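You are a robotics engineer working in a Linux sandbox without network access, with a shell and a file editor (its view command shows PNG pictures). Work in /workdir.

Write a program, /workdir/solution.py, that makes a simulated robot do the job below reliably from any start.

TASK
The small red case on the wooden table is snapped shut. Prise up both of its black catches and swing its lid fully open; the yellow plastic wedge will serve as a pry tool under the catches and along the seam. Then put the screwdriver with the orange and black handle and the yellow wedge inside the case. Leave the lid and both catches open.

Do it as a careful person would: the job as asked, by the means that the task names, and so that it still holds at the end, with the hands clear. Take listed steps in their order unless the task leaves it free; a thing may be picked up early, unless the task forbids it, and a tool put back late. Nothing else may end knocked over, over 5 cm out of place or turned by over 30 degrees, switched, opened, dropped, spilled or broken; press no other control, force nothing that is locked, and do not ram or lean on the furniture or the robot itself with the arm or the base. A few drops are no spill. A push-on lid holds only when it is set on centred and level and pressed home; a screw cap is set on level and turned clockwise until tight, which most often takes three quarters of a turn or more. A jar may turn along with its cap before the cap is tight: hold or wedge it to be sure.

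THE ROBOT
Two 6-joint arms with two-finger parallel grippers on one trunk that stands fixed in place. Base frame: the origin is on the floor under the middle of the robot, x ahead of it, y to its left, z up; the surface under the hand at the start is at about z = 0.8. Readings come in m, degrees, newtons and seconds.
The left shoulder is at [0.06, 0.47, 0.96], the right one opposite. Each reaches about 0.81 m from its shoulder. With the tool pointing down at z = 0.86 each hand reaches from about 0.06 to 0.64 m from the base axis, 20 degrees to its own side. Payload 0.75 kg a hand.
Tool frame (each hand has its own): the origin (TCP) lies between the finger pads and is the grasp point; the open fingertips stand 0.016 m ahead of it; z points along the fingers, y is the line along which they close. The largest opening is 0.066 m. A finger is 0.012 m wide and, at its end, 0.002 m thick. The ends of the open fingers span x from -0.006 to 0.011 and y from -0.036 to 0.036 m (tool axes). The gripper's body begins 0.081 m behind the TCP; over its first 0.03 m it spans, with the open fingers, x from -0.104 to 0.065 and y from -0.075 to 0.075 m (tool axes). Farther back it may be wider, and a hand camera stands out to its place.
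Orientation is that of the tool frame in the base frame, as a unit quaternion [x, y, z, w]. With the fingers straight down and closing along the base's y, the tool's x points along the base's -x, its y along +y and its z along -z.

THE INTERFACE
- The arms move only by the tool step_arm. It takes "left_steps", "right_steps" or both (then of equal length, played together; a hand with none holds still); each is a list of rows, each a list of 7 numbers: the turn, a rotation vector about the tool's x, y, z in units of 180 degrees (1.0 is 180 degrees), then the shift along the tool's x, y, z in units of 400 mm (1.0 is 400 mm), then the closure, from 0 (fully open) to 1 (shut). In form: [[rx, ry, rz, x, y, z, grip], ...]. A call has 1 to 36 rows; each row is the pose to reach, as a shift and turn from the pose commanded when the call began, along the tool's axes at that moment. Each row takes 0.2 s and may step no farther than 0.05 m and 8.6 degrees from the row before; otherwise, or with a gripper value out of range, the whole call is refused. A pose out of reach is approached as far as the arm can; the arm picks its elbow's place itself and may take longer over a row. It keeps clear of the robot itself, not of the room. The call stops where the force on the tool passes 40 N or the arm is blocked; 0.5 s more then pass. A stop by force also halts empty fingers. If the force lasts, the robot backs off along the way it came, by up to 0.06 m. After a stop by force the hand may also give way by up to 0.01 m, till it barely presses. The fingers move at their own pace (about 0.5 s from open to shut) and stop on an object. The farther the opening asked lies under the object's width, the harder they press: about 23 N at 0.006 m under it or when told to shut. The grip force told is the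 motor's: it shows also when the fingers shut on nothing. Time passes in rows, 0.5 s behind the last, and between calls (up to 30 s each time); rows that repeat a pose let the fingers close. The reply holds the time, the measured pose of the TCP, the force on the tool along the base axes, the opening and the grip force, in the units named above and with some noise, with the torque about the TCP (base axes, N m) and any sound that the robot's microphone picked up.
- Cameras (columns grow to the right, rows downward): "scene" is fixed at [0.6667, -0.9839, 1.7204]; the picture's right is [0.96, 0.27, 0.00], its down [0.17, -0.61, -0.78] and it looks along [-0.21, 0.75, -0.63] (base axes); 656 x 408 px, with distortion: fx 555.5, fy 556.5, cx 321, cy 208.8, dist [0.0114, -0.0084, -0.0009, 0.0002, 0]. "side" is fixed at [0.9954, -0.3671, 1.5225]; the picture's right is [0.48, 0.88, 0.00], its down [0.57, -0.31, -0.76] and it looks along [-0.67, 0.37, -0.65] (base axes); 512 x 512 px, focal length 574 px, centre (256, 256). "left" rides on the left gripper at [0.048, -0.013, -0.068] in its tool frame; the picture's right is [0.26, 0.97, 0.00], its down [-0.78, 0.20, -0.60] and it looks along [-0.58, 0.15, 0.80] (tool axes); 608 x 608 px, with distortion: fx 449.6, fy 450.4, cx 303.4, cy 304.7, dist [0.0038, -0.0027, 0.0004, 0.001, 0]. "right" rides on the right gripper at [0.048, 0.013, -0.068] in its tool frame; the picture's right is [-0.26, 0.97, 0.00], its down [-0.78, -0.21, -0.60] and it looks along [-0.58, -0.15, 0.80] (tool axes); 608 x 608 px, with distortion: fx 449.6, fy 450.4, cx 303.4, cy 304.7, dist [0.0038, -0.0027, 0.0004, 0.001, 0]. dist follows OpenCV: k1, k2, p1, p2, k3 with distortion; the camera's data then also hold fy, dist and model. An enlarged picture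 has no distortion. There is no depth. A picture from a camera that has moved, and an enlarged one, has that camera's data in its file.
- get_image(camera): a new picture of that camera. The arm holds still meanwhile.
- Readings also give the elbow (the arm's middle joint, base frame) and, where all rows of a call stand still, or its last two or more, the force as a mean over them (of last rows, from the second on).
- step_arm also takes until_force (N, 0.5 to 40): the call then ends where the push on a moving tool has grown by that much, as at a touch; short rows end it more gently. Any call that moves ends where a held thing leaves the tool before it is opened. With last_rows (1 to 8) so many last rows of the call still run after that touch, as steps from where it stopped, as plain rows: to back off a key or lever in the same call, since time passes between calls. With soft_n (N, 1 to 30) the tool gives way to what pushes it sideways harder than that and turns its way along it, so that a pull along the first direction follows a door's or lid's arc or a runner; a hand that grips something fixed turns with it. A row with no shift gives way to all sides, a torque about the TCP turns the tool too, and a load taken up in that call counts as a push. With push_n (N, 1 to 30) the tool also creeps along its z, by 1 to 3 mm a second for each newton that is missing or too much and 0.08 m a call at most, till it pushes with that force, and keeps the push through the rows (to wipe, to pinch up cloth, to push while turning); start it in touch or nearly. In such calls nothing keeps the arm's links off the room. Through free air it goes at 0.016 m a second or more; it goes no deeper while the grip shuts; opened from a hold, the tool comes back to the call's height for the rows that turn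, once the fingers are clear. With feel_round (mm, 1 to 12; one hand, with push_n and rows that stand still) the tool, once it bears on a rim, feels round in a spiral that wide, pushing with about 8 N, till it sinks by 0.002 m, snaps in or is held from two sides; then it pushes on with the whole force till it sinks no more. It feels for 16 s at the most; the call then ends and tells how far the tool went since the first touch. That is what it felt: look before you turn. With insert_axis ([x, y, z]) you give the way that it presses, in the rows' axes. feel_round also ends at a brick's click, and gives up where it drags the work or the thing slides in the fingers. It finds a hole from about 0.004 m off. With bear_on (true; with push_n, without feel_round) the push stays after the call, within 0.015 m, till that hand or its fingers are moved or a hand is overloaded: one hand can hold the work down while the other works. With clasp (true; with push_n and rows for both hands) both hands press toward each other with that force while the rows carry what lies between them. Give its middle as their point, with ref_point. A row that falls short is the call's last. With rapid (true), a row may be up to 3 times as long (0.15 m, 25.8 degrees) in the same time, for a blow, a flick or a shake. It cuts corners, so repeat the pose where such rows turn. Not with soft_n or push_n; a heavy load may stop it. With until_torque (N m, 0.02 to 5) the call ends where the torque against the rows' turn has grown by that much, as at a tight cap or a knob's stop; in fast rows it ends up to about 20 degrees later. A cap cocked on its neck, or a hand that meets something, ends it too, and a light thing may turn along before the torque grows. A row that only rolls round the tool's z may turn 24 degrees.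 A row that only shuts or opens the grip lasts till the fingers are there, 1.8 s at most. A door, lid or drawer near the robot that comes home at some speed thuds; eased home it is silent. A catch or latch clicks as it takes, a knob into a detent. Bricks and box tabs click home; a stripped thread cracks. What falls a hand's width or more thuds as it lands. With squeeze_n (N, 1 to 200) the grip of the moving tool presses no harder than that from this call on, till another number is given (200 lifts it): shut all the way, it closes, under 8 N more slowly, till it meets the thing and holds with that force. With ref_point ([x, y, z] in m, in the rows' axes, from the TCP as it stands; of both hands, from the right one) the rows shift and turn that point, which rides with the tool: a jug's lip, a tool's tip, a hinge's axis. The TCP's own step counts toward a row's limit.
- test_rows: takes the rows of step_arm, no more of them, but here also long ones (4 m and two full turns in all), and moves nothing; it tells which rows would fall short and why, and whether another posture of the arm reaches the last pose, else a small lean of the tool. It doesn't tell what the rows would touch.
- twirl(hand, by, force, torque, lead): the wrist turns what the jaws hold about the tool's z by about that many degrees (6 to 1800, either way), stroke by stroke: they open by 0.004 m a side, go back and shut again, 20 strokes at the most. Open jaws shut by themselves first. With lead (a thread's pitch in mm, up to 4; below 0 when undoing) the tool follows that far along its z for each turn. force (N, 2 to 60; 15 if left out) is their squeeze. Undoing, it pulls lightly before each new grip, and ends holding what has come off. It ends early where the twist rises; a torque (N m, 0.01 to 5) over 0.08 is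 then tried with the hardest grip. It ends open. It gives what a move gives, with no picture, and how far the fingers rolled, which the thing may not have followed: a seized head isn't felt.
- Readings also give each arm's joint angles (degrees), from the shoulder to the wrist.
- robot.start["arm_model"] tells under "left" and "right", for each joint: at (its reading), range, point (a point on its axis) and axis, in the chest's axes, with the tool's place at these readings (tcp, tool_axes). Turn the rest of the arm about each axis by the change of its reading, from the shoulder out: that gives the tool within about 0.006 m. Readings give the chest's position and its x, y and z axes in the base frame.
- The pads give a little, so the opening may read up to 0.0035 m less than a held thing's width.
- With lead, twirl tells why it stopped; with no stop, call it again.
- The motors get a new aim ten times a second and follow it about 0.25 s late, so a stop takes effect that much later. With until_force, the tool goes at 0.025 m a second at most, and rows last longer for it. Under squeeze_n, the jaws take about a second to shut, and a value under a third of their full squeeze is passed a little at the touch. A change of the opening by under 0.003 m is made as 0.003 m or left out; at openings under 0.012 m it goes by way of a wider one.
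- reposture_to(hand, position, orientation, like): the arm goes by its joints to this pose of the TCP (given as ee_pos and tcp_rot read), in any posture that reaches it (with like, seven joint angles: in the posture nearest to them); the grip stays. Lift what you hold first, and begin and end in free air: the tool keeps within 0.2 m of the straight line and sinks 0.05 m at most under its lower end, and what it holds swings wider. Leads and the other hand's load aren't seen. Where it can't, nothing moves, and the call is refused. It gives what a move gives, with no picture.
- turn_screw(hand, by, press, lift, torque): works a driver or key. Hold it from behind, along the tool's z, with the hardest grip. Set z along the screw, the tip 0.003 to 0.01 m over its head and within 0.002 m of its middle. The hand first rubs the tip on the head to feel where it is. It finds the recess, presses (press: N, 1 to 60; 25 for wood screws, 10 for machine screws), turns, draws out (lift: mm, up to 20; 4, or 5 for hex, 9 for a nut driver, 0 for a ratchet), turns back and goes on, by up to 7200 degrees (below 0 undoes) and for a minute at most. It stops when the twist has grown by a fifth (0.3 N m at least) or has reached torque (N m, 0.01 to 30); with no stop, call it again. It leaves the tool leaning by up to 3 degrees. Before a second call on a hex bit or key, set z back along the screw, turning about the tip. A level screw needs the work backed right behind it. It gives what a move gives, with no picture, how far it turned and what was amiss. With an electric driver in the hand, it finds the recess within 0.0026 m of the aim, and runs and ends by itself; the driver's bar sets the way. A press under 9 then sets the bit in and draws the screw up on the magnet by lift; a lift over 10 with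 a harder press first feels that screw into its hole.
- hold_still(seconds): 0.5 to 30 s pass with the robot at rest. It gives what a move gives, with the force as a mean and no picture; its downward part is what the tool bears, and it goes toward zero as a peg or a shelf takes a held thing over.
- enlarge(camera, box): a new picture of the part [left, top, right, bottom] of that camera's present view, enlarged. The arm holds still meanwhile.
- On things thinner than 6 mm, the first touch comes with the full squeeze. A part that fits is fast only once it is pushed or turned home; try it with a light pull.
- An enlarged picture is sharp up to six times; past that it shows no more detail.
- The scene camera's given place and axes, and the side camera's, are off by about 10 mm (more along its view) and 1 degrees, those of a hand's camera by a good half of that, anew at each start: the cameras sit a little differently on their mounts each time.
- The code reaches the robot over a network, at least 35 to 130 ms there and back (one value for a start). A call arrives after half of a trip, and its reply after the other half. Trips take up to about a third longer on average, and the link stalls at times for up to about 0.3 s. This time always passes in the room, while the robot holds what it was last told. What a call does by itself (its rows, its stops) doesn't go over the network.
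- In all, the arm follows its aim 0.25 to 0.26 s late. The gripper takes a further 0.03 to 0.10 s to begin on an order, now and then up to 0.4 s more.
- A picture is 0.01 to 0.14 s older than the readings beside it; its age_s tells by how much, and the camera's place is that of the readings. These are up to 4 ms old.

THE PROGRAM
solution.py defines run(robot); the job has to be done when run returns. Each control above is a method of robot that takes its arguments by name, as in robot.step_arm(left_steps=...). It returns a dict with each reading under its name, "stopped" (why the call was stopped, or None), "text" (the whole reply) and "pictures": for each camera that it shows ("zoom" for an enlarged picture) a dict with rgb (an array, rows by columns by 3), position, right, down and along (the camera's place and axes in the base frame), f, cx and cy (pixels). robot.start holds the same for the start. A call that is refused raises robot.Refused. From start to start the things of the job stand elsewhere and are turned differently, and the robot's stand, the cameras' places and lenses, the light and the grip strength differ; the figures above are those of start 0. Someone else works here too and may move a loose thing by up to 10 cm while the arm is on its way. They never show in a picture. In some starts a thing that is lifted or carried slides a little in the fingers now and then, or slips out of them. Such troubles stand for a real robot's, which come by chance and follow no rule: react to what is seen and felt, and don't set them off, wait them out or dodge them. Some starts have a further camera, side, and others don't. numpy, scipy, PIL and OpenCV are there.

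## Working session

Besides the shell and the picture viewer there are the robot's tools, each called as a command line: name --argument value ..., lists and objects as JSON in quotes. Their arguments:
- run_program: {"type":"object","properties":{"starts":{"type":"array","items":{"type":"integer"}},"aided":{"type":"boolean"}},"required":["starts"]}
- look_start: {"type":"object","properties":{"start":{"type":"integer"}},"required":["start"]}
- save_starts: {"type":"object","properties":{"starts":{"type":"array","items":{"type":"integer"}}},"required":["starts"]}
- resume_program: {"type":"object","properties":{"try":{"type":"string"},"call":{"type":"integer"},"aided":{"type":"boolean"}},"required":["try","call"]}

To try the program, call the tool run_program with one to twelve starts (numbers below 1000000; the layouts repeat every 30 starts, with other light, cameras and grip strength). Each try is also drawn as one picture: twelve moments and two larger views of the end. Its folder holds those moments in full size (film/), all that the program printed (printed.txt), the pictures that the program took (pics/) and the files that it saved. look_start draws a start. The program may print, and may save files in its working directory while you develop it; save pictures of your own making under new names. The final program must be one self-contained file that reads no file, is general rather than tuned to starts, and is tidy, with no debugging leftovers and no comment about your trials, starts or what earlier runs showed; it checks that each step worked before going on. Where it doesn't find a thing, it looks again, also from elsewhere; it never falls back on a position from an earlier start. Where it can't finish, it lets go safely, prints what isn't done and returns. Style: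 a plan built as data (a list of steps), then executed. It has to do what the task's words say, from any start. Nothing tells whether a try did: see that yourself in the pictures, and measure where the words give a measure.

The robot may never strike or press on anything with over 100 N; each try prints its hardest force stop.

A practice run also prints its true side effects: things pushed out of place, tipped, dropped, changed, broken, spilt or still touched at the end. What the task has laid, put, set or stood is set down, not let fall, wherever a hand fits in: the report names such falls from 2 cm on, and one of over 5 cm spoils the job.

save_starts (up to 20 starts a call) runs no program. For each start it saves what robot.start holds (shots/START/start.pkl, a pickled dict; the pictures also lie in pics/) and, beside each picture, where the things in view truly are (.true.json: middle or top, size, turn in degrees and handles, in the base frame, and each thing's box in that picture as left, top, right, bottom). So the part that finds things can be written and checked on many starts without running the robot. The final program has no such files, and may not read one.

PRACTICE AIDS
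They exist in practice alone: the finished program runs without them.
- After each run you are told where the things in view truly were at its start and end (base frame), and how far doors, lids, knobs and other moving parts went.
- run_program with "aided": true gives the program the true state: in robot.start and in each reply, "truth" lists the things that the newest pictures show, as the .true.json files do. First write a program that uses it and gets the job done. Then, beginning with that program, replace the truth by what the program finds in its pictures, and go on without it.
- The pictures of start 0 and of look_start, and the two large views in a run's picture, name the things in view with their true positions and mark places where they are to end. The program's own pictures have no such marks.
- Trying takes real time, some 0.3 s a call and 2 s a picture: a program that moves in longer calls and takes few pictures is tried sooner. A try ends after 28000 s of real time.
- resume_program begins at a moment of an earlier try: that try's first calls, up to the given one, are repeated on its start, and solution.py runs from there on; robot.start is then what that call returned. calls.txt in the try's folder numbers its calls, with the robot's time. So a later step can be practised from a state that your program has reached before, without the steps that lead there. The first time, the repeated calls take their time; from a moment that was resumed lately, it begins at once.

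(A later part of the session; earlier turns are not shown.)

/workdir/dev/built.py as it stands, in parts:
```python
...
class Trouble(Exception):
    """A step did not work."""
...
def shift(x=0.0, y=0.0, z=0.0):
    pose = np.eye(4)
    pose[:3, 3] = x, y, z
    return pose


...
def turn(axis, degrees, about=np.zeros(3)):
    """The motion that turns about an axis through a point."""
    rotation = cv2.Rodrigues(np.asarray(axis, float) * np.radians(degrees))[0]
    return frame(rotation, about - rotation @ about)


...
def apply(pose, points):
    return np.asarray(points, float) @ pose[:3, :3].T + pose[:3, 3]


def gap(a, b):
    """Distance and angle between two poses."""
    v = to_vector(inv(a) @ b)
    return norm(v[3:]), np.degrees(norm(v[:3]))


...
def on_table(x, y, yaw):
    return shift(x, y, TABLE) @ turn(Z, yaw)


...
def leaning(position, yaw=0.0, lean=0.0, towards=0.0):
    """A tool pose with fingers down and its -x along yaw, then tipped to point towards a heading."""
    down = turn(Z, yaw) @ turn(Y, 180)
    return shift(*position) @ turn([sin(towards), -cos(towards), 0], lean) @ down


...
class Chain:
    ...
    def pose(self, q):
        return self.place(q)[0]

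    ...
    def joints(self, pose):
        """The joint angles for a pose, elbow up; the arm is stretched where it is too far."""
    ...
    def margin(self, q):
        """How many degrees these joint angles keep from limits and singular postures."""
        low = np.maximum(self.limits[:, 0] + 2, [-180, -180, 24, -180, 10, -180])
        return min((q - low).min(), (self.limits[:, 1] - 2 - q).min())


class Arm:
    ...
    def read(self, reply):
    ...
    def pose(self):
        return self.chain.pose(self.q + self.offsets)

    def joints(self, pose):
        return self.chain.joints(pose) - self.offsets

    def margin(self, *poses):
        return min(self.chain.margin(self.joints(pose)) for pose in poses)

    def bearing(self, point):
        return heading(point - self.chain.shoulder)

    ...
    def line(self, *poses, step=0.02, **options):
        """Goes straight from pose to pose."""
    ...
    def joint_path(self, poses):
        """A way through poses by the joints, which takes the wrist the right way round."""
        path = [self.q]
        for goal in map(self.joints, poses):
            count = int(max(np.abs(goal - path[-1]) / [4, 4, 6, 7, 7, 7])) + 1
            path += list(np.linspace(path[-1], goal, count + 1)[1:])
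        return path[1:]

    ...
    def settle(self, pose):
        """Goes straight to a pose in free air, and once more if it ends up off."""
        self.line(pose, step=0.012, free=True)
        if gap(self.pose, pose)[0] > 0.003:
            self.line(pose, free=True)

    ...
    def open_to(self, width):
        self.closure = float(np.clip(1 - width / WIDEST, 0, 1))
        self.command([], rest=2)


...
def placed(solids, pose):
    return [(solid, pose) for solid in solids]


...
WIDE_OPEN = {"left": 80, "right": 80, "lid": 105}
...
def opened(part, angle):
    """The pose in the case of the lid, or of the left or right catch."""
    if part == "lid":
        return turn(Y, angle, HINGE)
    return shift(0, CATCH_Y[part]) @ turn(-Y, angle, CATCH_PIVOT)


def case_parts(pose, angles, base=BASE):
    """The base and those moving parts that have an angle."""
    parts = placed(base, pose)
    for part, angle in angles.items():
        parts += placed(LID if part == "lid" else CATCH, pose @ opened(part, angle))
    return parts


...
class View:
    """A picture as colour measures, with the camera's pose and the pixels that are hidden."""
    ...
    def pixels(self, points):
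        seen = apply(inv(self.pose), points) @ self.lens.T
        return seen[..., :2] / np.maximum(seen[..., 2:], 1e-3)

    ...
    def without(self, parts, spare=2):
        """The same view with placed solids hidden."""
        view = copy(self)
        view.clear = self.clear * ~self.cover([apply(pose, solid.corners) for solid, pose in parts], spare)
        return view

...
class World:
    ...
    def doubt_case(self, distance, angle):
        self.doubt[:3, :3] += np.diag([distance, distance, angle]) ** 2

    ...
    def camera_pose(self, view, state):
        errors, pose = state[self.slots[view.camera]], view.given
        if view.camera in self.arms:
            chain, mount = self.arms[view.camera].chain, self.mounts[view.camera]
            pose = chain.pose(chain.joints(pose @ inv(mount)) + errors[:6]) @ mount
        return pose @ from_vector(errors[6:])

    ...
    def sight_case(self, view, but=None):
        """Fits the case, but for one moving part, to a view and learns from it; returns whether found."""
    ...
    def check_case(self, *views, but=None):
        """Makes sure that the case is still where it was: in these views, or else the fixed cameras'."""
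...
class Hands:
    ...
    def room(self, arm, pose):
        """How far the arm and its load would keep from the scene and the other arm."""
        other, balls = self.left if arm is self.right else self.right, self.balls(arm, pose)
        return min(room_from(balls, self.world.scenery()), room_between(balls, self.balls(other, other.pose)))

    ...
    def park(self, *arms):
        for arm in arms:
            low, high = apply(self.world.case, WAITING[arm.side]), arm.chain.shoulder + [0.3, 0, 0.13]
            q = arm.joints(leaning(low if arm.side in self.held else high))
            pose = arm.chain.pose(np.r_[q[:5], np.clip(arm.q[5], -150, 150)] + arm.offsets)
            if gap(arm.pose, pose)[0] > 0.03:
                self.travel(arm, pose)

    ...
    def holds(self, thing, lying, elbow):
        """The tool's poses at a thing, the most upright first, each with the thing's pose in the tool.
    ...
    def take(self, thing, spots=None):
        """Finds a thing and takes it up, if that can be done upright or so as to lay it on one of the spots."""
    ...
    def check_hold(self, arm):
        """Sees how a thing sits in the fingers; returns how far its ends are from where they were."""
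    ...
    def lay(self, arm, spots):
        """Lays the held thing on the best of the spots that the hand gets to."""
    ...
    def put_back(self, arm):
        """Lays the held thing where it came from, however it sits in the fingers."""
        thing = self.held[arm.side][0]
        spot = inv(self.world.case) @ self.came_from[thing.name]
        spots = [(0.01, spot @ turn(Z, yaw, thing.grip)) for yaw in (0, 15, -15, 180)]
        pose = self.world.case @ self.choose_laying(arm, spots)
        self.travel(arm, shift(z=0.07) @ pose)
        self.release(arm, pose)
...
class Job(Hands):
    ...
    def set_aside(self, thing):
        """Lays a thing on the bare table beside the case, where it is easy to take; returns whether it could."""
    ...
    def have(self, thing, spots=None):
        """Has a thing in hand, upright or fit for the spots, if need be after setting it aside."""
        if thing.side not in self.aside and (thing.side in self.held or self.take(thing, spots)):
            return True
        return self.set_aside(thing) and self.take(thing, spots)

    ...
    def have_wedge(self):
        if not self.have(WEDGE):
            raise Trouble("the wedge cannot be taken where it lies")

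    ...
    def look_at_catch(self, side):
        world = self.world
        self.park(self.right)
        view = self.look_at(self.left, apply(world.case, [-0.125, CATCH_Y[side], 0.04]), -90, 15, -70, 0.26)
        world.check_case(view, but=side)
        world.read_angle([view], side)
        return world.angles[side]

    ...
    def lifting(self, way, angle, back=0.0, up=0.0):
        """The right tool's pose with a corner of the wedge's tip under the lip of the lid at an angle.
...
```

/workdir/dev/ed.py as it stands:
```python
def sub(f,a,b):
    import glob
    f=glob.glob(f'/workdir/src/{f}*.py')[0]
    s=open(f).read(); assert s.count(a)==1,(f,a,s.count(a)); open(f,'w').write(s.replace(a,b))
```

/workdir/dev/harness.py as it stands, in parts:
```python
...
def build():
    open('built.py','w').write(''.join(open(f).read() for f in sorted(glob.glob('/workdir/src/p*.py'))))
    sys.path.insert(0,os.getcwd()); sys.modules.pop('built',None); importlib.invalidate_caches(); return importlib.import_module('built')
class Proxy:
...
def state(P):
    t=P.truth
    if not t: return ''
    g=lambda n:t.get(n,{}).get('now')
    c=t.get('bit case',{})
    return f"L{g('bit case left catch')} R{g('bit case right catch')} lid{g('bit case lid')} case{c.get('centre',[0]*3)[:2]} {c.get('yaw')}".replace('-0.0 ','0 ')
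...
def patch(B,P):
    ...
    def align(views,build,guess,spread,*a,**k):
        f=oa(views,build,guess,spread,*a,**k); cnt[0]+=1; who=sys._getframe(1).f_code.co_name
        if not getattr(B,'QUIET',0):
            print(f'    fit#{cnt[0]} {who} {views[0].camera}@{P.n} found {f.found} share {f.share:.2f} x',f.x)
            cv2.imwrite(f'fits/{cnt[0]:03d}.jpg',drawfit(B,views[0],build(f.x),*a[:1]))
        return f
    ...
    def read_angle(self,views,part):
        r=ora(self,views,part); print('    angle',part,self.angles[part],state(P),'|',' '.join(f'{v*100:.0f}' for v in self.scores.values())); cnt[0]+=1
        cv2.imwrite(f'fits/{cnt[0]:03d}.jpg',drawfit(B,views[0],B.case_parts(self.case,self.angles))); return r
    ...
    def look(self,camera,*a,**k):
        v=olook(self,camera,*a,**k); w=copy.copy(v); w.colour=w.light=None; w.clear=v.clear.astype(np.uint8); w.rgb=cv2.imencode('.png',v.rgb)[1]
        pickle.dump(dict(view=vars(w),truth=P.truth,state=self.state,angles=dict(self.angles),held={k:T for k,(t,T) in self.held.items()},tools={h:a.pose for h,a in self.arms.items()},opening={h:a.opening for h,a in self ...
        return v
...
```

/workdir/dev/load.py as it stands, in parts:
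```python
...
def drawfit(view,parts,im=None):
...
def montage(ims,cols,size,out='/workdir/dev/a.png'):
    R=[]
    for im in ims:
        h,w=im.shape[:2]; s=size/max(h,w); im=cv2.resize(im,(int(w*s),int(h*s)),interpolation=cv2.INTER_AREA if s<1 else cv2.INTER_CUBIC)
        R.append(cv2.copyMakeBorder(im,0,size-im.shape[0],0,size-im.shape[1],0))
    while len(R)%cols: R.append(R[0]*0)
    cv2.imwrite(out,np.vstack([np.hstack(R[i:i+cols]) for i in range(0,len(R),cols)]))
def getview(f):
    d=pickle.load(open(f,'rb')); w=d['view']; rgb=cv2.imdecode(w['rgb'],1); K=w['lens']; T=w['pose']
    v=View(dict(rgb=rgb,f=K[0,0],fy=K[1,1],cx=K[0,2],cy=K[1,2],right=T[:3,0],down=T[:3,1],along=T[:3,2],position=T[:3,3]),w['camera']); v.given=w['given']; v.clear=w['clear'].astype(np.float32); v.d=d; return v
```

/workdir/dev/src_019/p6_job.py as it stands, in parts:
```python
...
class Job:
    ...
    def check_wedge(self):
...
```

View /workdir/dev/a.png

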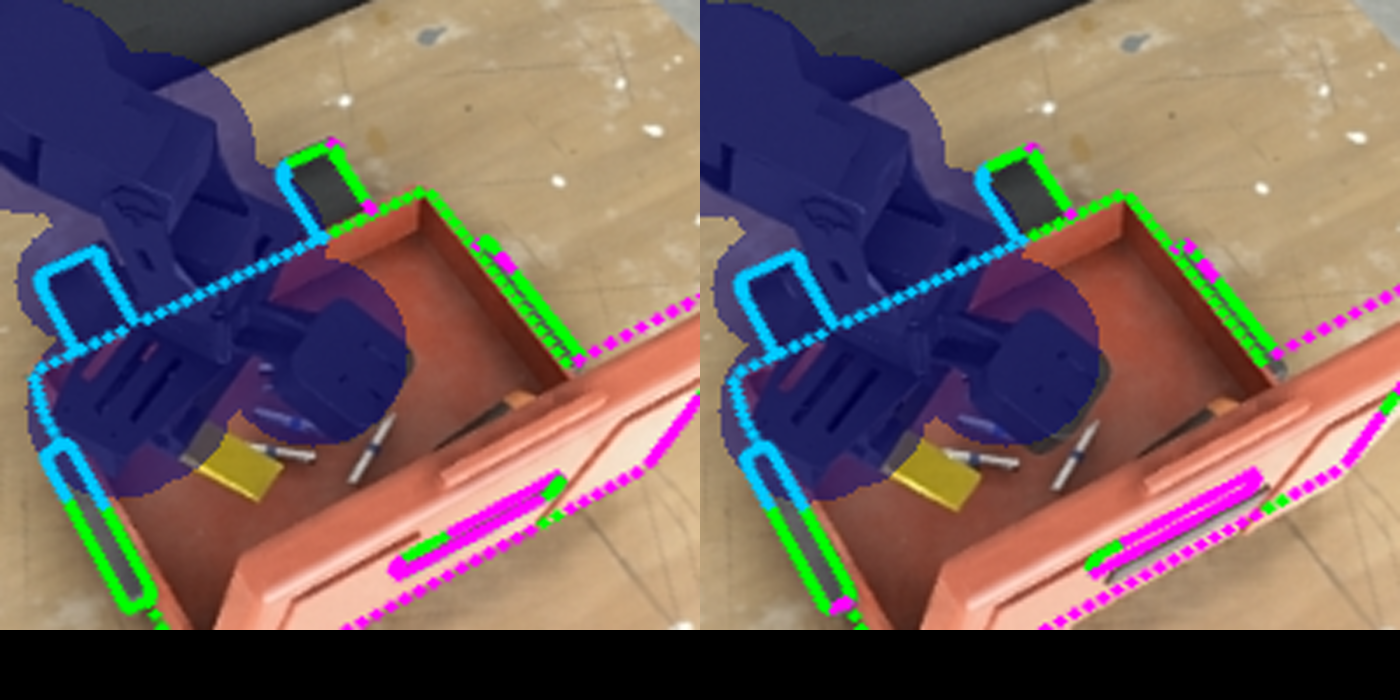

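```bash
cd /workdir && grep -h 'angle lid' runs/02[4567]_*/out.txt | grep -v 'lid 0.0' | awk '{print $3,$6,$(NF-3),$(NF-2),$(NF-1),$NF}' | sort | uniq -c | sort -k2n | head -50; grep -n -B6 -A1 'angle lid [1-9]' runs/027_start123/out.txt | cut -c1-200
```

```text
      1 105.0 lid105.0 10 16 41 95
      1 105.0 lid105.0 15 24 41 47
      1 105.0 lid105.0 16 20 35 92
      1 105.0 lid105.0 16 24 72 94
      1 105.0 lid105.0 16 28 41 96
      1 105.0 lid105.0 20 19 39 55
      1 105.0 lid105.0 20 22 38 71
      1 105.0 lid105.0 25 16 18 38
      1 105.0 lid105.0 25 22 29 53
      1 105.0 lid105.0 26 48 75 85
      1 105.0 lid105.0 30 32 33 59
      1 105.0 lid105.0 32 37 32 48
      1 105.0 lid105.0 33 40 64 79
      1 105.0 lid105.0 34 45 61 94
      1 105.0 lid105.0 34 55 70 94
      1 105.0 lid105.0 35 48 73 95
      1 105.0 lid105.0 35 51 87 93
      1 105.0 lid105.0 45 69 93 94
      1 105.0 lid105.0 5 7 23 36
      1 105.0 lid105.0 7 6 22 50
      1 105.0 lid105.0 8 19 31 57
188-  [142] t323 r n44 to [ 0.593 -0.141  1.016] err [-1.   0.3  2.5] dq [-0.1 -0.4  0.1  1.  -0.2 -0.7] F [-16. -11.  -0.] op20.7 L80.0 R80.0 lid105.0 case[0.475, -0.059] -90.0 
189-  [143] t326 r n5 to [ 0.512 -0.17   1.028] err [ 0.1 -0.9 -0.5] dq [-0.   0.   0.  -0.2  0.2  0.3] F [14. 11. -1.] op20.7 L80.0 R80.0 lid105.0 case[0.475, -0.059] -90.0 
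190-  [144] t330 r n12 to [ 0.469 -0.48   0.9  ] err [ 0.1  1.5 -2.8] dq [-0.   0.4 -0.1  0.5 -0.1 -0.4] F [1. 1. 3.] op20.7 L80.0 R80.0 lid105.0 case[0.475, -0.059] -90.0 
191-    fit#61 sight_case scene@145 found 246 share 0.71 x [-0.025  0.07  -0.04  -0.077 -0.023  0.025]
192-    fit#62 sight_case scene@145 found 242 share 0.71 x [-0.034  0.068 -0.037 -0.075 -0.032  0.024]
193-    learn innov [-4.4  2.1 22.5] [-1.5  4.  -2.3] chi 79 case [ 0.455 -0.058  0.195]
194:    angle lid 105.0 L80.0 R80.0 lid105.0 case[0.475, -0.059] -90.0 | 14 7 4 4 3 4 4 5 7 8 8 10 11 12 14 16 17 13 11 9 12 10 16 19 18 20 24 22 18 15 24 41 47
195-== step 8 put the screwdriver inside at call 145, t 330 real 731s
```

```bash
cd /workdir && cat > dev/t38.py <<'E'
from load import *
import re
ims=[]
for r in ('027_start123','027_start129','027_start131','027_start133','027_start136','027_start139'):
    L=open(f'runs/{r}/out.txt').read().split('\n'); i=[k for k,l in enumerate(L) if 'angle lid 105' in l][0]
    n=[int(m) for l in L[i-4:i] for m in re.findall(r'scene@(\d+)',l)][-1]
    v=getview(f'runs/{r}/views/{n:03d}_scene.pkl'); d=v.d; c=d['truth']['bit case']; print(r,d['state'][:3],c['centre'],c['yaw'],L[i-1][:90])
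    im=drawfit(v,case_parts(on_table(*d['state'][:3]),d['angles']))
    c=v.pixels(np.array([[d['state'][0]+.05,d['state'][1],.9]]))[0].astype(int); 
    ims.append(im[max(0,c[1]-85):c[1]+85,c[0]-85:c[0]+85])
montage(ims,3,520)
E
python dev/t38.py
```

```text
027_start123 [ 0.468 -0.06   0.106] [0.475, -0.059, 0.821] -90.0     learn innov [-4.4  2.1 22.5] [-1.5  4.  -2.3] chi 79 case [ 0.455 -0.058  0.195]
027_start129 [ 0.458 -0.023  0.377] [0.459, -0.02, 0.821] -90.0     learn innov [-1.1 -0.3 -2.3] [-0.1 -1.1 -0.2] chi 1 case [ 0.458 -0.022  1.24 ]
027_start131 [0.526 0.031 0.236] [0.525, 0.026, 0.821] -88.0     learn innov [-1.2  3.4 -0.7] [-0.2 -0.8 -1.6] chi 4 case [0.528 0.03  1.958]
027_start133 [ 0.503 -0.022 -0.393] [0.516, -0.02, 0.821] -89.0     learn innov [-1.4  3.3  0.8] [-0.1 -0.9 -0.6] chi 1 case [ 0.505 -0.022  0.589]
027_start136 [ 0.529 -0.021 -0.275] [0.525, -0.021, 0.821] -89.0     learn innov [-5.6 -1.1 10.8] [ 0.4 -1.4 -0.9] chi 5 case [ 0.533 -0.024  1.262]
027_start139 [ 0.418 -0.073 -0.62 ] [0.427, -0.07, 0.821] -90.0     learn innov [-5.   0.9  9.2] [ 0.  -1.4 -0.1] chi 7 case [ 0.42  -0.075  0.105]
```

View /workdir/dev/a.png

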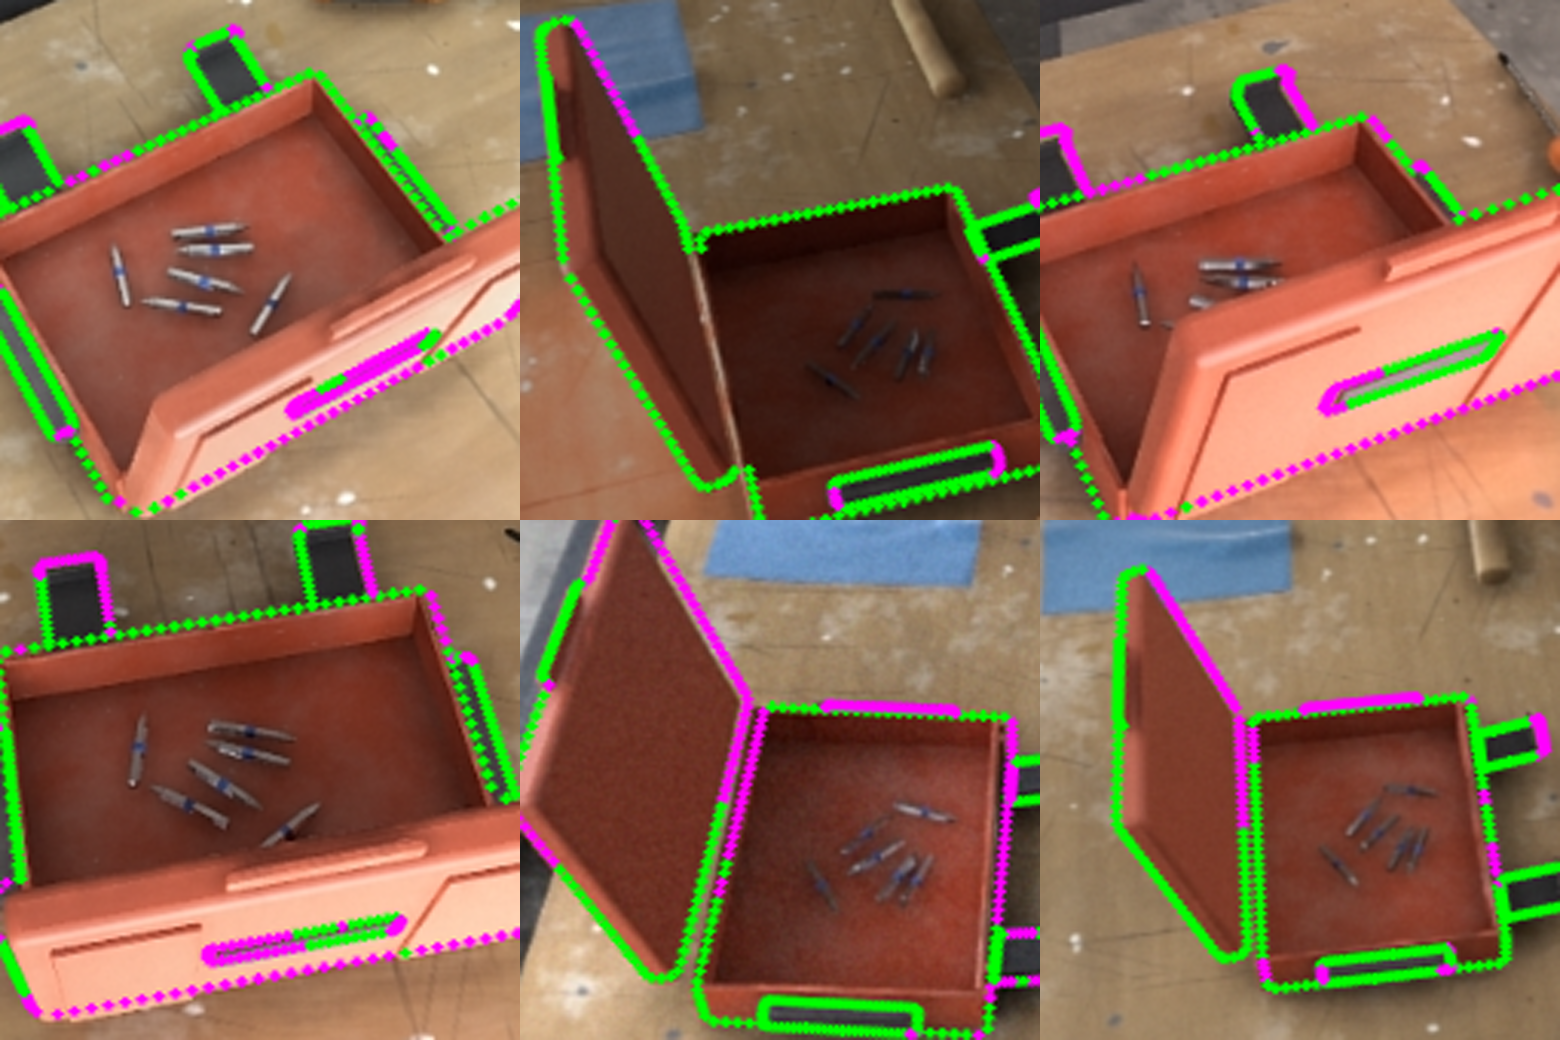

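```bash
cd /workdir && cp -r src dev/src_027b && cat > /tmp/e1.py <<'E'
import sys; sys.path.insert(0,'/workdir/dev')
from ed import sub
# correlated prior
sub('p4','''    """Fits the values x for which the parts build(x) lie on the edges that the views show."""
    guess, spread = np.array(guess, float), np.array(spread, float)
    x = guess if first is None else first
''','''    """Fits the values x for which the parts build(x) lie on the edges that the views show.

    `spread` tells how far off the guess may be: for each value, or as a covariance matrix.
    """
    doubt = spread if np.ndim(spread) == 2 else np.diag(spread) ** 2
    x, nudges = guess, np.diag(np.sqrt(np.diag(doubt)) / 100)
''')
sub('p4','among=(), reaches=(18, 14, 9, 6, 4, 4), first=None)','among=(), reaches=(18, 14, 9, 6, 4, 4))')
sub('p4','for d in np.diag(spread / 100)])','for d in nudges])')
sub('p4','''            step = np.linalg.solve(weighted @ slope + np.diag(spread ** -2),
                                   weighted @ miss + (guess - x) / spread ** 2)
''','''            step = np.linalg.solve(weighted @ slope + inv(doubt), weighted @ miss + inv(doubt) @ (guess - x))
''')
sub('p5','''        spread = 2 * np.sqrt(np.diag(slope @ self.doubt @ slope.T)) + 4 * self.SIGHTING_ERRORS
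''','''        doubt = 4 * slope @ self.doubt @ slope.T + np.diag(5 * self.SIGHTING_ERRORS) ** 2
''')
sub('p5','np.zeros(6), spread)\n','np.zeros(6), doubt)\n')
sub('p5','''            wide = align([view], build, first, np.maximum(spread, [0.08] * 3 + [0.02] * 3), first=first)
''','''            wide = align([view], build, first, np.maximum(np.sqrt(np.diag(doubt)), [0.08] * 3 + [0.02] * 3))
''')
sub('p5','''        self.scores = scores
''','')
# hands
sub('p6','''        ends, best = [arm.pose, goal], (-np.inf, None)
        enough = min(0.035, *(self.room(arm, pose) - 0.004 for pose in ends))
        for up, back in sorted(product((0, 0.05, 0.1, 0.16, 0.24), (0, 0.08, 0.16)), key=sum):
            stops = [shift(*up * Z - back * turn(Z, arm.bearing(pose[:3, 3]))[:3, 0]) @ pose for pose in ends]
            path = arm.joint_path(stops * bool(up or back) + [goal])
            if min(map(arm.chain.margin, path)) > min(-3, arm.chain.margin(arm.q) - 3):
''','''        ends, best = [arm.pose, goal], (-np.inf, None)
        enough = min(0.035, *(self.room(arm, pose) - 0.004 for pose in ends))
        detours = sorted(product((0, 0.05, 0.1, 0.16, 0.24), (0, 0.08, 0.16)), key=sum)
        for elbow, (up, back) in product((min(BENT, arm.q[2], arm.joints(goal)[2]) - 3, 0), detours):
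            stops = [shift(*up * Z - back * turn(Z, arm.bearing(pose[:3, 3]))[:3, 0]) @ pose for pose in ends]
            path = arm.joint_path(stops * bool(up or back) + [goal])
            reachable = min(map(arm.chain.margin, path)) > min(-3, arm.chain.margin(arm.q) - 3)
            if reachable and min(q[2] for q in path) > elbow:
''')
sub('p6','''# How bent the elbow should stay, as a straight arm is less exact, and how much room a laid thing should have.
ELBOWS = {50: 0.005, 38: 0.003, 27: 0.002}
''','''# How bent the elbow should stay: a straighter arm is less exact, and its friction reads as a large force.
# With each of the ever smaller demands goes how much room a laid thing should have.
BENT = 50
ELBOWS = {BENT: 0.005, 38: 0.003, 27: 0.002}
''')
sub('p6','''        for pull, twist in product(np.linspace(0, 1.6, 17), (0, 14, -14)):
''','''        for elbow, pull, twist in product((BENT + 3, 0), np.linspace(0, 1.6, 17), (0, 14, -14)):
''')
sub('p6','''                if arm.margin(raised) > 3 and self.room(arm, raised) > 0.03:
''','''                if arm.joints(raised)[2] > elbow and arm.margin(raised) > 3 and self.room(arm, raised) > 0.03:
''')
sub('p6','''        for elbow in ELBOWS:
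            for hold, held in self.holds(thing, lying, elbow):
''','''        for elbow in [BENT] if spots is None else ELBOWS:
            for hold, held in self.holds(thing, lying, elbow):
''')
sub('p6','''        arm.line(lying @ hold, step=0.005)
        arm.open_to(0)
''','''        arm.line(shift(z=-0.002) @ lying @ hold, step=0.005)
        arm.open_to(0)
''')
sub('p6','''    def free_spots(self''','''    def sunk(self, arm):
        """Sees how far the held thing has slid towards the fingers' ends since it was taken."""
        self.check_hold(arm)
        thing, held = self.held[arm.side]
        return (apply(held, thing.grip) - apply(self.grasped[arm.side], thing.grip))[2]

    def free_spots(self''')
# job
sub('p7','''        """Has a thing in hand, upright or fit for the spots, if need be after setting it aside."""
        if thing.side not in self.aside and (thing.side in self.held or self.take(thing, spots)):
            return True
        return self.set_aside(thing) and self.take(thing, spots)
''','''        """Has a thing well in hand, upright or fit for the spots, if need be after setting it aside."""
        arm = self.arms[thing.side]
        if arm.side not in self.aside:
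            if arm.side in self.held and self.sunk(arm) > 0.004:
                self.put_back(arm)
            if arm.side in self.held or self.take(thing, spots):
                return True
        return self.set_aside(thing) and self.take(thing, spots)
''')
sub('p7','''    def tip_in_case(self):''','''    def check_wedge(self):
        if self.sunk(self.right) > 0.006:
            raise Trouble("the wedge has slid too far in the fingers")

    def tip_in_case(self):''')
sub('p7','''        self.have_wedge()
        angle = self.look_at_catch(side)
        if angle > 68:
            return
        self.check_hold(arm)
        self.park(self.left)
''','''        self.have_wedge()
        angle = self.look_at_catch(side)
        if angle > 68:
            return
        self.park(self.left)
''')
sub('p7','''            self.check_hold(arm)
            arm.settle(self.prying''','''            self.check_wedge()
            arm.settle(self.prying''')
sub('p7','''        for slide, elbow, (pitch, yaw) in product((0, 0.06), ELBOWS, turns):''','''        for elbow, slide, (pitch, yaw) in product(ELBOWS, (0, 0.06), turns):''')
sub('p7','''        views = [self.world.look(camera) for camera in self.world.fixed]
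        for view in views:
            self.world.sight_case(view)
        self.world.read_angle(views, "lid")
        return self.world.angles["lid"]
''','''        world = self.world
        views = [world.look(camera) for camera in world.fixed]
        if not any([world.sight_case(view) for view in views]):
            world.angles["lid"] = WIDE_OPEN["lid"] * (world.angles["lid"] < 50)
            world.check_case(*views)
        world.read_angle(views, "lid")
        return world.angles["lid"]

    def swing(self, way, angle):
        """Follows the lid's arc bit by bit, but no farther once the case goes along."""
        world, start = self.world, self.world.case
        for angles in np.array_split(np.linspace(angle, 106, 36), 6):
            self.right.line(*[self.lifting(way, a) for a in angles], step=0.012)
            world.doubt_case(0.003, 0.7)
            for camera in world.fixed:
                world.sight_case(world.look(camera), but="lid")
            if gap(start, world.case)[0] > 0.02:
                break
        world.angles["lid"] = WIDE_OPEN["lid"] * (angles[-1] > 100)
''')
sub('p7','''        self.check_hold(arm)
        world.check_case()
        arm.line(self.lifting''','''        self.check_wedge()
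        world.check_case()
        arm.line(self.lifting''')
sub('p7','''        arm.line(*[self.lifting(way, a) for a in np.linspace(angle, 106, 36)], step=0.012)
        world.angles["lid"] = WIDE_OPEN["lid"]
        world.doubt_case(0.01, 2)
        arm.line(shift(-0.08, -0.03, 0.01) @ arm.pose, free=True)
''','''        self.swing(way, angle)
        arm.line(shift(-0.08, -0.03, 0.01) @ arm.pose, free=True)
        world.doubt_case(0.005, 1)
''')
sub('p7','''            self.check_hold(arm)
            self.lay(arm, self.inside)''','''            self.lay(arm, self.inside)''')
E
python /tmp/e1.py && python - <<'E'
import sys; sys.path.insert(0,'/workdir/dev')
s=open('/workdir/dev/harness.py').read()
s=s.replace(""",state(P),'|',' '.join(f'{v*100:.0f}' for v in self.scores.values())); cnt""",""",state(P)); cnt""")
open('/workdir/dev/harness.py','w').write(s)
E
cat > dev/t39.py <<'E'
# replay of the case sightings of recorded runs, with the source given
import sys,re,glob,pickle,types,numpy as np,cv2
src=sys.argv[1]; B=types.ModuleType('built'); sys.modules['built']=B
exec(''.join(open(f).read() for f in sorted(glob.glob(src+'/p*.py'))),vars(B))
np.set_printoptions(precision=1,suppress=True,linewidth=170)
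def getview(f):
    d=pickle.load(open(f,'rb')); w=d['view']; rgb=cv2.imdecode(w['rgb'],1); K=w['lens']; T=w['pose']
    v=B.View(dict(rgb=rgb,f=K[0,0],fy=K[1,1],cx=K[0,2],cy=K[1,2],right=T[:3,0],down=T[:3,1],along=T[:3,2],position=T[:3,3]),w['camera']); v.given=w['given']; v.clear=w['clear'].astype(np.float32); v.d=d; return v
for r in sorted(glob.glob('/workdir/runs/027_*')):
    job,_=pickle.load(open(r+'/state_1.pkl','rb')); w=job.world; txt=open(r+'/out.txt').read(); txt=txt[txt.index('== step 1'):txt.index('== step 3')]
    shares=[]; oa=B.align
    def al(*a,**k):
        f=oa(*a,**k); shares.append(f.share); return f
    B.align=al
    for cam,n in dict.fromkeys(re.findall(r'sight_case (\w+)@(\d+)',txt)):
        if cam in('left','right'): w.sight_case(getview(f'{r}/views/{int(n):03d}_{cam}.pkl'))
    ref=pickle.load(open(r+'/state_3.pkl','rb'))[0].world
    out=[]
    for side in('left','right'):
        a,b=w.arms[side],ref.arms[side]; T=B.leaning(B.apply(ref.case,[-.08,0,.08]),90 if side=='left' else 0,20,0); q=b.joints(T)
        out.append((B.inv(w.case)@a.chain.pose(q+a.offsets)-B.inv(ref.case)@T)[:3,3]*1000)
    print(r[-3:],len(shares),'%.2f'%np.mean(shares),*out,end=' '); B.align=oa
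    txt=open(r+'/out.txt').read(); L=txt.split('\n'); i=[k for k,l in enumerate(L) if 'angle lid 105' in l]
    if i:
        n=[int(m) for l in L[i[0]-4:i[0]] for m in re.findall(r'scene@(\d+)',l)][-1]; v=getview(f'{r}/views/{n:03d}_scene.pkl'); w=pickle.load(open(r+'/state_7.pkl','rb'))[0].world
        w.angles=v.d['angles']; w.doubt_case(.01,2); s0=w.state[:3].copy(); t0=pickle.load(open(sorted(glob.glob(r+'/views/*scene.pkl'))[1],'rb'))['truth']['bit case']; t=v.d['truth']['bit case']
        ok=w.sight_case(v); print('lid',ok,(w.state[:3]-s0)*[1000,1000,1],'true',(np.array(t['centre'])-t0['centre'])[:2]*1000,t['yaw']-t0['yaw'],end='')
    print(flush=True)
E
(python dev/t39.py dev/src_027b > /tmp/old.txt 2>&1 &) ; python dev/t39.py src; sleep 5; cat /tmp/old.txt
```

```text
120 12 0.90 [ 0.  0. -0.] [ 0.  -0.1 -0. ] 
122 12 0.92 [-0. -0. -0.] [-4.9 -8.  -1.7] 
123 12 0.90 [ 0.  -0.1 -0. ] [-0.  0. -0.] lid True [-10.    2.3  -0.2] true [5. 1.] 0.0
124 12 0.89 [-15.3  34.6  -6.4] [ 0.1 -0.   0. ] lid True [ 2.9 -1.7 -0. ] true [3. 0.] 0.0
125 13 0.85 [ 0.1 -0.1  0.1] [0. 0. 0.] 
126 12 0.91 [-0.   0.1 -0. ] [ 0.  0. -0.] 
128 12 0.92 [ 0.  -0.1  0. ] [ 0. -0.  0.] 
129 12 0.92 [ 0.1 -0.1  0. ] [-0.1 -0.1  0.1] lid True [0.8 1.1 0.9] true [2. 0.] 0.0
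131 12 0.90 [-0.   0.1 -0. ] [ 0.  0. -0.] lid True [1.3 0.1 1.5] true [ 5. -1.] 2.0
133 13 0.87 [0.1 0.  0. ] [-0.  -0.   0.1] lid True [2.1 0.1 1. ] true [5. 0.] 1.0
136 12 0.91 [ 0.1 -0.1  0. ] [ 0.  -0.1 -0. ] lid True [ 3.5 -1.9  1.3] true [ 4. -1.] 1.0
139 12 0.92 [ 0. -0.  0.] [-0.   0.  -0.1] lid True [ 2.3 -1.4  0.9] true [5. 0.] 0.0
120 12 0.90 [ 0.  0. -0.] [ 0.  -0.1 -0. ] 
122 12 0.92 [-0.1 -0.  -0. ] [-4.9 -7.9 -1.7] 
123 12 0.90 [-0.  -0.1 -0. ] [-0.  0. -0.] lid True [-13.    1.9  -0.2] true [5. 1.] 0.0
124 12 0.89 [-15.3  34.6  -6.4] [ 0.1 -0.   0. ] lid True [ 3.  -1.8 -0. ] true [3. 0.] 0.0
125 13 0.85 [ 0.1 -0.1  0. ] [ 0.  0. -0.] 
126 12 0.91 [-0.   0.1  0. ] [-0. -0.  0.] 
128 12 0.92 [ 0.  -0.1  0. ] [ 0.1 -0.   0. ] 
129 12 0.92 [ 0.  -0.1  0. ] [-0. -0. -0.] lid True [0.8 1.2 0.8] true [2. 0.] 0.0
131 12 0.90 [-0.   0.1 -0. ] [-0. -0. -0.] lid True [ 1.4 -0.   1.4] true [ 5. -1.] 2.0
133 13 0.87 [0.1 0.  0. ] [ 0. -0.  0.] lid True [2.1 0.1 0.9] true [5. 0.] 1.0
136 12 0.91 [ 0.  -0.1  0. ] [ 0.  -0.1  0. ] lid True [ 3.6 -1.9  1.3] true [ 4. -1.] 1.0
139 12 0.92 [ 0. -0. -0.] [-0.1 -0.  -0. ] lid True [ 2.2 -1.3  0.9] true [5. 0.] 0.0
```

```bash
cd /workdir && cat > /tmp/e2.py <<'E'
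import sys; sys.path.insert(0,'/workdir/dev')
from ed import sub
sub('p5','''        """Fits the case, but for one moving part, to a view and learns from it; returns whether found."""
        angles = {part: angle for part, angle in self.angles.items() if part != but}
        view.pose = self.camera_pose(view, self.state)
''','''        """Fits the case, but for one moving part, to a view and learns from it; returns whether found.

        From afar a raised lid is left out, as its glossy back may look like the table.
        """
        view.pose = self.camera_pose(view, self.state)
        if view.camera in self.fixed and self.angles["lid"] > 5:
            view, but = view.without(placed(LID, self.case @ opened("lid", self.angles["lid"])), 6), "lid"
        angles = {part: angle for part, angle in self.angles.items() if part != but}
''')
sub('p7','''        if not any([world.sight_case(view) for view in views]):
            world.angles["lid"] = WIDE_OPEN["lid"] * (world.angles["lid"] < 50)
            world.check_case(*views)
        world.read_angle(views, "lid")
''','''        with suppress(Trouble):
            world.read_angle(views, "lid")
        world.check_case(*views)
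        world.read_angle(views, "lid")
''')
sub('p7','''            world.doubt_case(0.003, 0.7)
            for camera in world.fixed:
                world.sight_case(world.look(camera), but="lid")
            if gap(start, world.case)[0] > 0.02:
                break
        world.angles["lid"] = WIDE_OPEN["lid"] * (angles[-1] > 100)
''','''            world.angles["lid"] = min(angles[-1], WIDE_OPEN["lid"])
            world.doubt_case(0.003, 0.7)
            for camera in world.fixed:
                world.sight_case(world.look(camera))
            if gap(start, world.case)[0] > 0.02:
                return
''')
E
python /tmp/e2.py; cat > dev/t40.py <<'E'
# fixed-camera sightings with the lid open
import sys,re,glob,pickle,types,numpy as np,cv2,copy
exec(open('/workdir/dev/t39.py').read().split('for r in sorted')[0])
oa=B.align; F=[]
def al(*a,**k):
    f=oa(*a,**k); F.append((f.found,round(f.share,2))); return f
B.align=al
for r in sorted(glob.glob('/workdir/runs/02[567]_*')):
    try: w0=pickle.load(open(r+'/state_7.pkl','rb'))[0].world
    except Exception: continue
    fs=sorted(glob.glob(r+'/views/*scene.pkl')); t0=None; n=0
    for f in fs:
        d=pickle.load(open(f,'rb')); t=d['truth'].get('bit case')
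        if d['angles']['lid']<50: t0=t; continue
        if d['truth'].get('bit case lid',{}).get('now',0)<100 or n>=3: continue
        n+=1; v=getview(f); w=copy.deepcopy(w0); w.angles=d['angles']; w.doubt_case(.008,2); s0=w.state[:3].copy(); F.clear()
        ok=w.sight_case(v); print(r[-3:],f[-13:-10],ok,F,(w.state[:3]-s0)*[1000,1000,1],'true',(np.array(t['centre'])-t0['centre'])[:2]*1000,t['yaw']-t0['yaw'],flush=True)
E
python dev/t40.py src
```

```text
108 130 True [(177, np.float64(0.9))] [ 6.8 -2.3  2.5] true [10. -3.] 3.0
108 149 True [(114, np.float64(0.91))] [ 6.6 -2.3  2. ] true [10. -3.] 3.0
108 171 True [(143, np.float64(0.98))] [ 6.5 -2.9  2.6] true [10. -3.] 3.0
t96 134 True [(215, np.float64(0.82))] [2.9 1.6 0.1] true [4. 1.] 0.0
t96 153 True [(133, np.float64(0.89))] [2.8 1.6 0.1] true [4. 1.] 0.0
t96 173 True [(207, np.float64(0.91))] [1.1 0.7 0.7] true [2. 0.] 1.0
t97 134 True [(169, np.float64(0.95))] [14.4  1.4  1.3] true [19.  3.] 2.0
t97 172 True [(171, np.float64(0.97))] [14.4  1.4  1.3] true [19.  3.] 2.0
t97 211 True [(170, np.float64(0.96))] [14.4  1.3  1.3] true [19.  3.] 2.0
123 145 True [(210, np.float64(0.95))] [3.5 1.2 0.4] true [5. 0.] 0.0
123 170 True [(133, np.float64(0.96))] [4.  1.1 0.3] true [5. 0.] 0.0
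123 188 True [(103, np.float64(0.92))] [2.9 0.7 0.9] true [4. 0.] 1.0
124 138 True [(228, np.float64(0.77))] [ 3.6 -0.4 -0.2] true [ 3. -1.] 1.0
124 152 True [(227, np.float64(0.76))] [ 3.6 -0.3 -0.2] true [ 3. -1.] 1.0
124 173 True [(141, np.float64(0.77))] [ 4.  -0.5 -0.7] true [ 3. -1.] 1.0
129 125 True [(203, np.float64(0.86))] [ 1.6  1.2 -0.3] true [2. 0.] 0.0
129 154 True [(180, np.float64(0.81))] [ 1.3  1.5 -0.3] true [2. 0.] 0.0
129 192 True [(180, np.float64(0.82))] [ 1.1  1.6 -0.4] true [2. 0.] 0.0
131 120 True [(179, np.float64(0.92))] [2.7 0.2 1.2] true [ 6. -2.] 2.0
131 139 True [(155, np.float64(0.96))] [3.4 0.1 1. ] true [ 6. -2.] 2.0
131 142 True [(147, np.float64(0.97))] [3.5 0.1 1. ] true [ 6. -2.] 2.0
133 152 True [(200, np.float64(0.99))] [1.7 0.  0.9] true [ 5. -1.] 1.0
133 179 True [(181, np.float64(0.99))] [ 1.8 -0.1  0.8] true [ 5. -1.] 1.0
133 202 True [(179, np.float64(0.99))] [ 1.9 -0.1  0.7] true [ 5. -1.] 1.0
136 129 True [(217, np.float64(0.83))] [ 4.2 -1.2  0.8] true [ 5. -2.] 2.0
136 142 True [(214, np.float64(0.82))] [ 4.3 -1.3  0.8] true [ 5. -2.] 2.0
136 166 True [(99, np.float64(0.72)), (101, np.float64(0.73))] [ 4.5 -0.9  0.4] true [ 5. -2.] 2.0
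139 173 True [(209, np.float64(0.84))] [ 3.3 -0.7 -0.1] true [5. 0.] 0.0
139 205 True [(101, np.float64(0.94))] [ 4.  -0.5  0.1] true [5. 0.] 0.0
139 218 True [(137, np.float64(0.82))] [ 3.7 -0.1  0.1] true [5. 0.] 0.0
```

```bash
cd /workdir && for r in runs/02[1-7]_*; do [ -f $r/out.txt ] && echo "$r $(grep -h 'check_hold' $r/out.txt | sed -E 's/.*check_hold (.)[a-z]*@.*x \[ *([^ ]+) +([^ ]+) +([^ ]+) +([^ ]+).*/\1\4/' | sed 's/0\.00//;s/-0\.0\?/-/' | tr '\n' ' ')"; done | cut -c6-150; cat runs/025_start*/printed.txt | cut -c1-120 | sort | uniq -c
```

```text
021_start1 l-1 l- !! step 3 call 57: the screwdriver sits badly in the fingers ['clear_way:1112', 'move_screwdriver:1102', 'lay:1038', 'check_hol
021_start6 r-1 r-2 r-2 
022_start1 l- l-1 l-1 r-1 r-1 r-1 r-1 r-1 r-1 l- l-1 r-1 r-1 
022_start6 r-1 r-1 r-2 r-2 r-1 r-1 l- l1 r-1 r-1 
023_start30 r-2 r-2 r-2 r-1 r-2 r-1 l-1 l-1 l0. l0. r-2 r-2 
023_start32 r- r0. r-3 r-3 r-2 r-1 r-1 l1 l1 r-2 r-2 
023_start34 r-1 r-2 r-2 r-1 r-3 r-2 r-2 
023_start43 r-2 r-3 r-3 r-2 r-3 r-2 l-1 l-1 r-3 r-3 
023_start46 r-2 r-3 r-4 r-4 r-1 r0. r0. l- l-1 l-1 l-1 r-2 r-4 
023_start49 r-2 r-3 r-3 r-2 r-2 r-2 r-2 r-3 l-1 l-1 r-1 r-1 
024_start63 r-2 r-3 r-4 r-4 r-1 r-2 r-1 l-1 l-2 r-3 r-3 
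024_start65 r-2 r-2 r-2 r-2 r-1 r-1 l-1 l-1 r-2 r-2 
024_start67 r-1 r-2 r-2 r-2 r-2 r-1 l-1 l-1 r-2 r-2 
024_start68 r-1 r-1 r-2 r-2 r-2 r-2 l- l0. r-1 r-2 
024_start69 r-2 r-3 r-4 r-3 r-1 r-4 l-1 l-1 r-3 r-4 
024_start70 r-1 r-2 r-2 r-1 r-1 r-1 l-1 l- r-2 r-1 
024_start71 r-1 r-1 r-1 r-1 r-1 r- l0. l-1 l-1 r-1 r-1 
024_start72 r-2 r-2 r-3 r-2 r-1 r-2 l-1 l-1 r-2 r-2 
024_start74 r-2 r-2 r-5 r-4 r-2 r-3 l1 l0. r-4 r-4 
024_start75 r-1 r-2 r-2 r-2 r-2 r-2 l2 l2 l1 r-3 r-2 
024_start77 r-2 r-2 r-2 r-2 r-1 r-2 l- l- l- l- r-1 r-2 
024_start78 r-3 r-3 r-3 r-3 r-3 r-2 l-1 l-1 r-3 r-2 
026_start108 r-2 r-1 r-2 r-2 r-3 r-2 l-1 l-1 r-4 r-2 
026_start92 r-1 r-1 r-1 r-1 r-1 r-1 r- r-1 
026_start96 r-1 r-2 r-2 r-2 r-2 r-2 l1 l- r-2 r-3 
026_start97 r-2 r-2 r-3 r-5 r-1 r-1 
027_start120 r- r-1 r-1 r-2 r-6 r-7 r1 r0. r1 
027_start122 
027_start123 r1 r0. r-1 r0. r- r1 r1 l-1 l-1 l- r1 r0. r1 r0. r1 r1 
027_start124 r-2 r-2 r-4 r-6 r-6 r-6 r-2 l-2 l-2 l-2 r-2 r-2 
027_start125 r-1 r-1 r-3 r-1 
027_start126 r0. r- r-2 r-4 r- r-1 r-5 r-8 r-3 r-2 
027_start128 r1 r1 r-1 r- 
027_start129 r-3 r-3 r-4 r-2 r-4 r-2 l-2 l-2 
027_start131 r0. r- r-2 r-1 r-2 r0. l-1 l- l-1 l-1 r- r-2 
027_start133 r0. r-1 r-1 r-1 r- r-4 r- r0. l-1 l-1 l0. l1 l-1 l-1 
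027_start136 r- r-1 r-1 r-1 r-1 r0. r- l- l-2 l-2 l-1 l0. l-1 l-1 l-1 l-1 r- r-1 
027_start139 r0. r0. r-1 r-1 r-1 r-2 r1 r1 l-1 l- l-1 l-1 l-1 l-1 l- l-1 l-1 !! call 298: Could not put the wedge inside: the wedge is not in the
      1 Could not prise up the left catch: stopped in row 24 (right hand): the held thing left the tool; the commanded pose is n
      1 Could not put the screwdriver inside: stopped in row 4 (left hand): the held thing left the tool; the commanded pose is 
      1 Could not put the screwdriver inside: stopped in row 6 (left hand): the held thing left the tool; the commanded pose is 
      1 Could not put the screwdriver inside: the screwdriver is not where it was
      1 Could not put the wedge inside: stopped in row 4 (right hand): the held thing left the tool; the commanded pose is now t
      4 Could not put the wedge inside: the wedge is not to be found
      1 Could not swing the lid open: stopped in row 30 (right hand): the held thing left the tool; the commanded pose is now th
      1 Could not swing the lid open: the case has moved
      3 Could not swing the lid open: the case's lid or catch is not to be seen
      1 Could not swing the lid open: the lid is not open
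      5 Could not swing the lid open: the lid is out of reach
      1 Not done: put the wedge inside
      1 Not done: swing the lid open, put the screwdriver inside, put the wedge inside
     10 The case is open, with the screwdriver and the wedge inside.
```

```bash
cd /workdir && cat > solution.py <<'E'
import sys,random; sys.path.insert(0,'/workdir/dev')
import harness
def run(robot): harness.run(robot,flags=dict(NOSIDE=random.SystemRandom().random()<.5))
E
python -c "
import sys; sys.path.insert(0,'dev'); from load import *; print('ok')"
```

```text
ok
```

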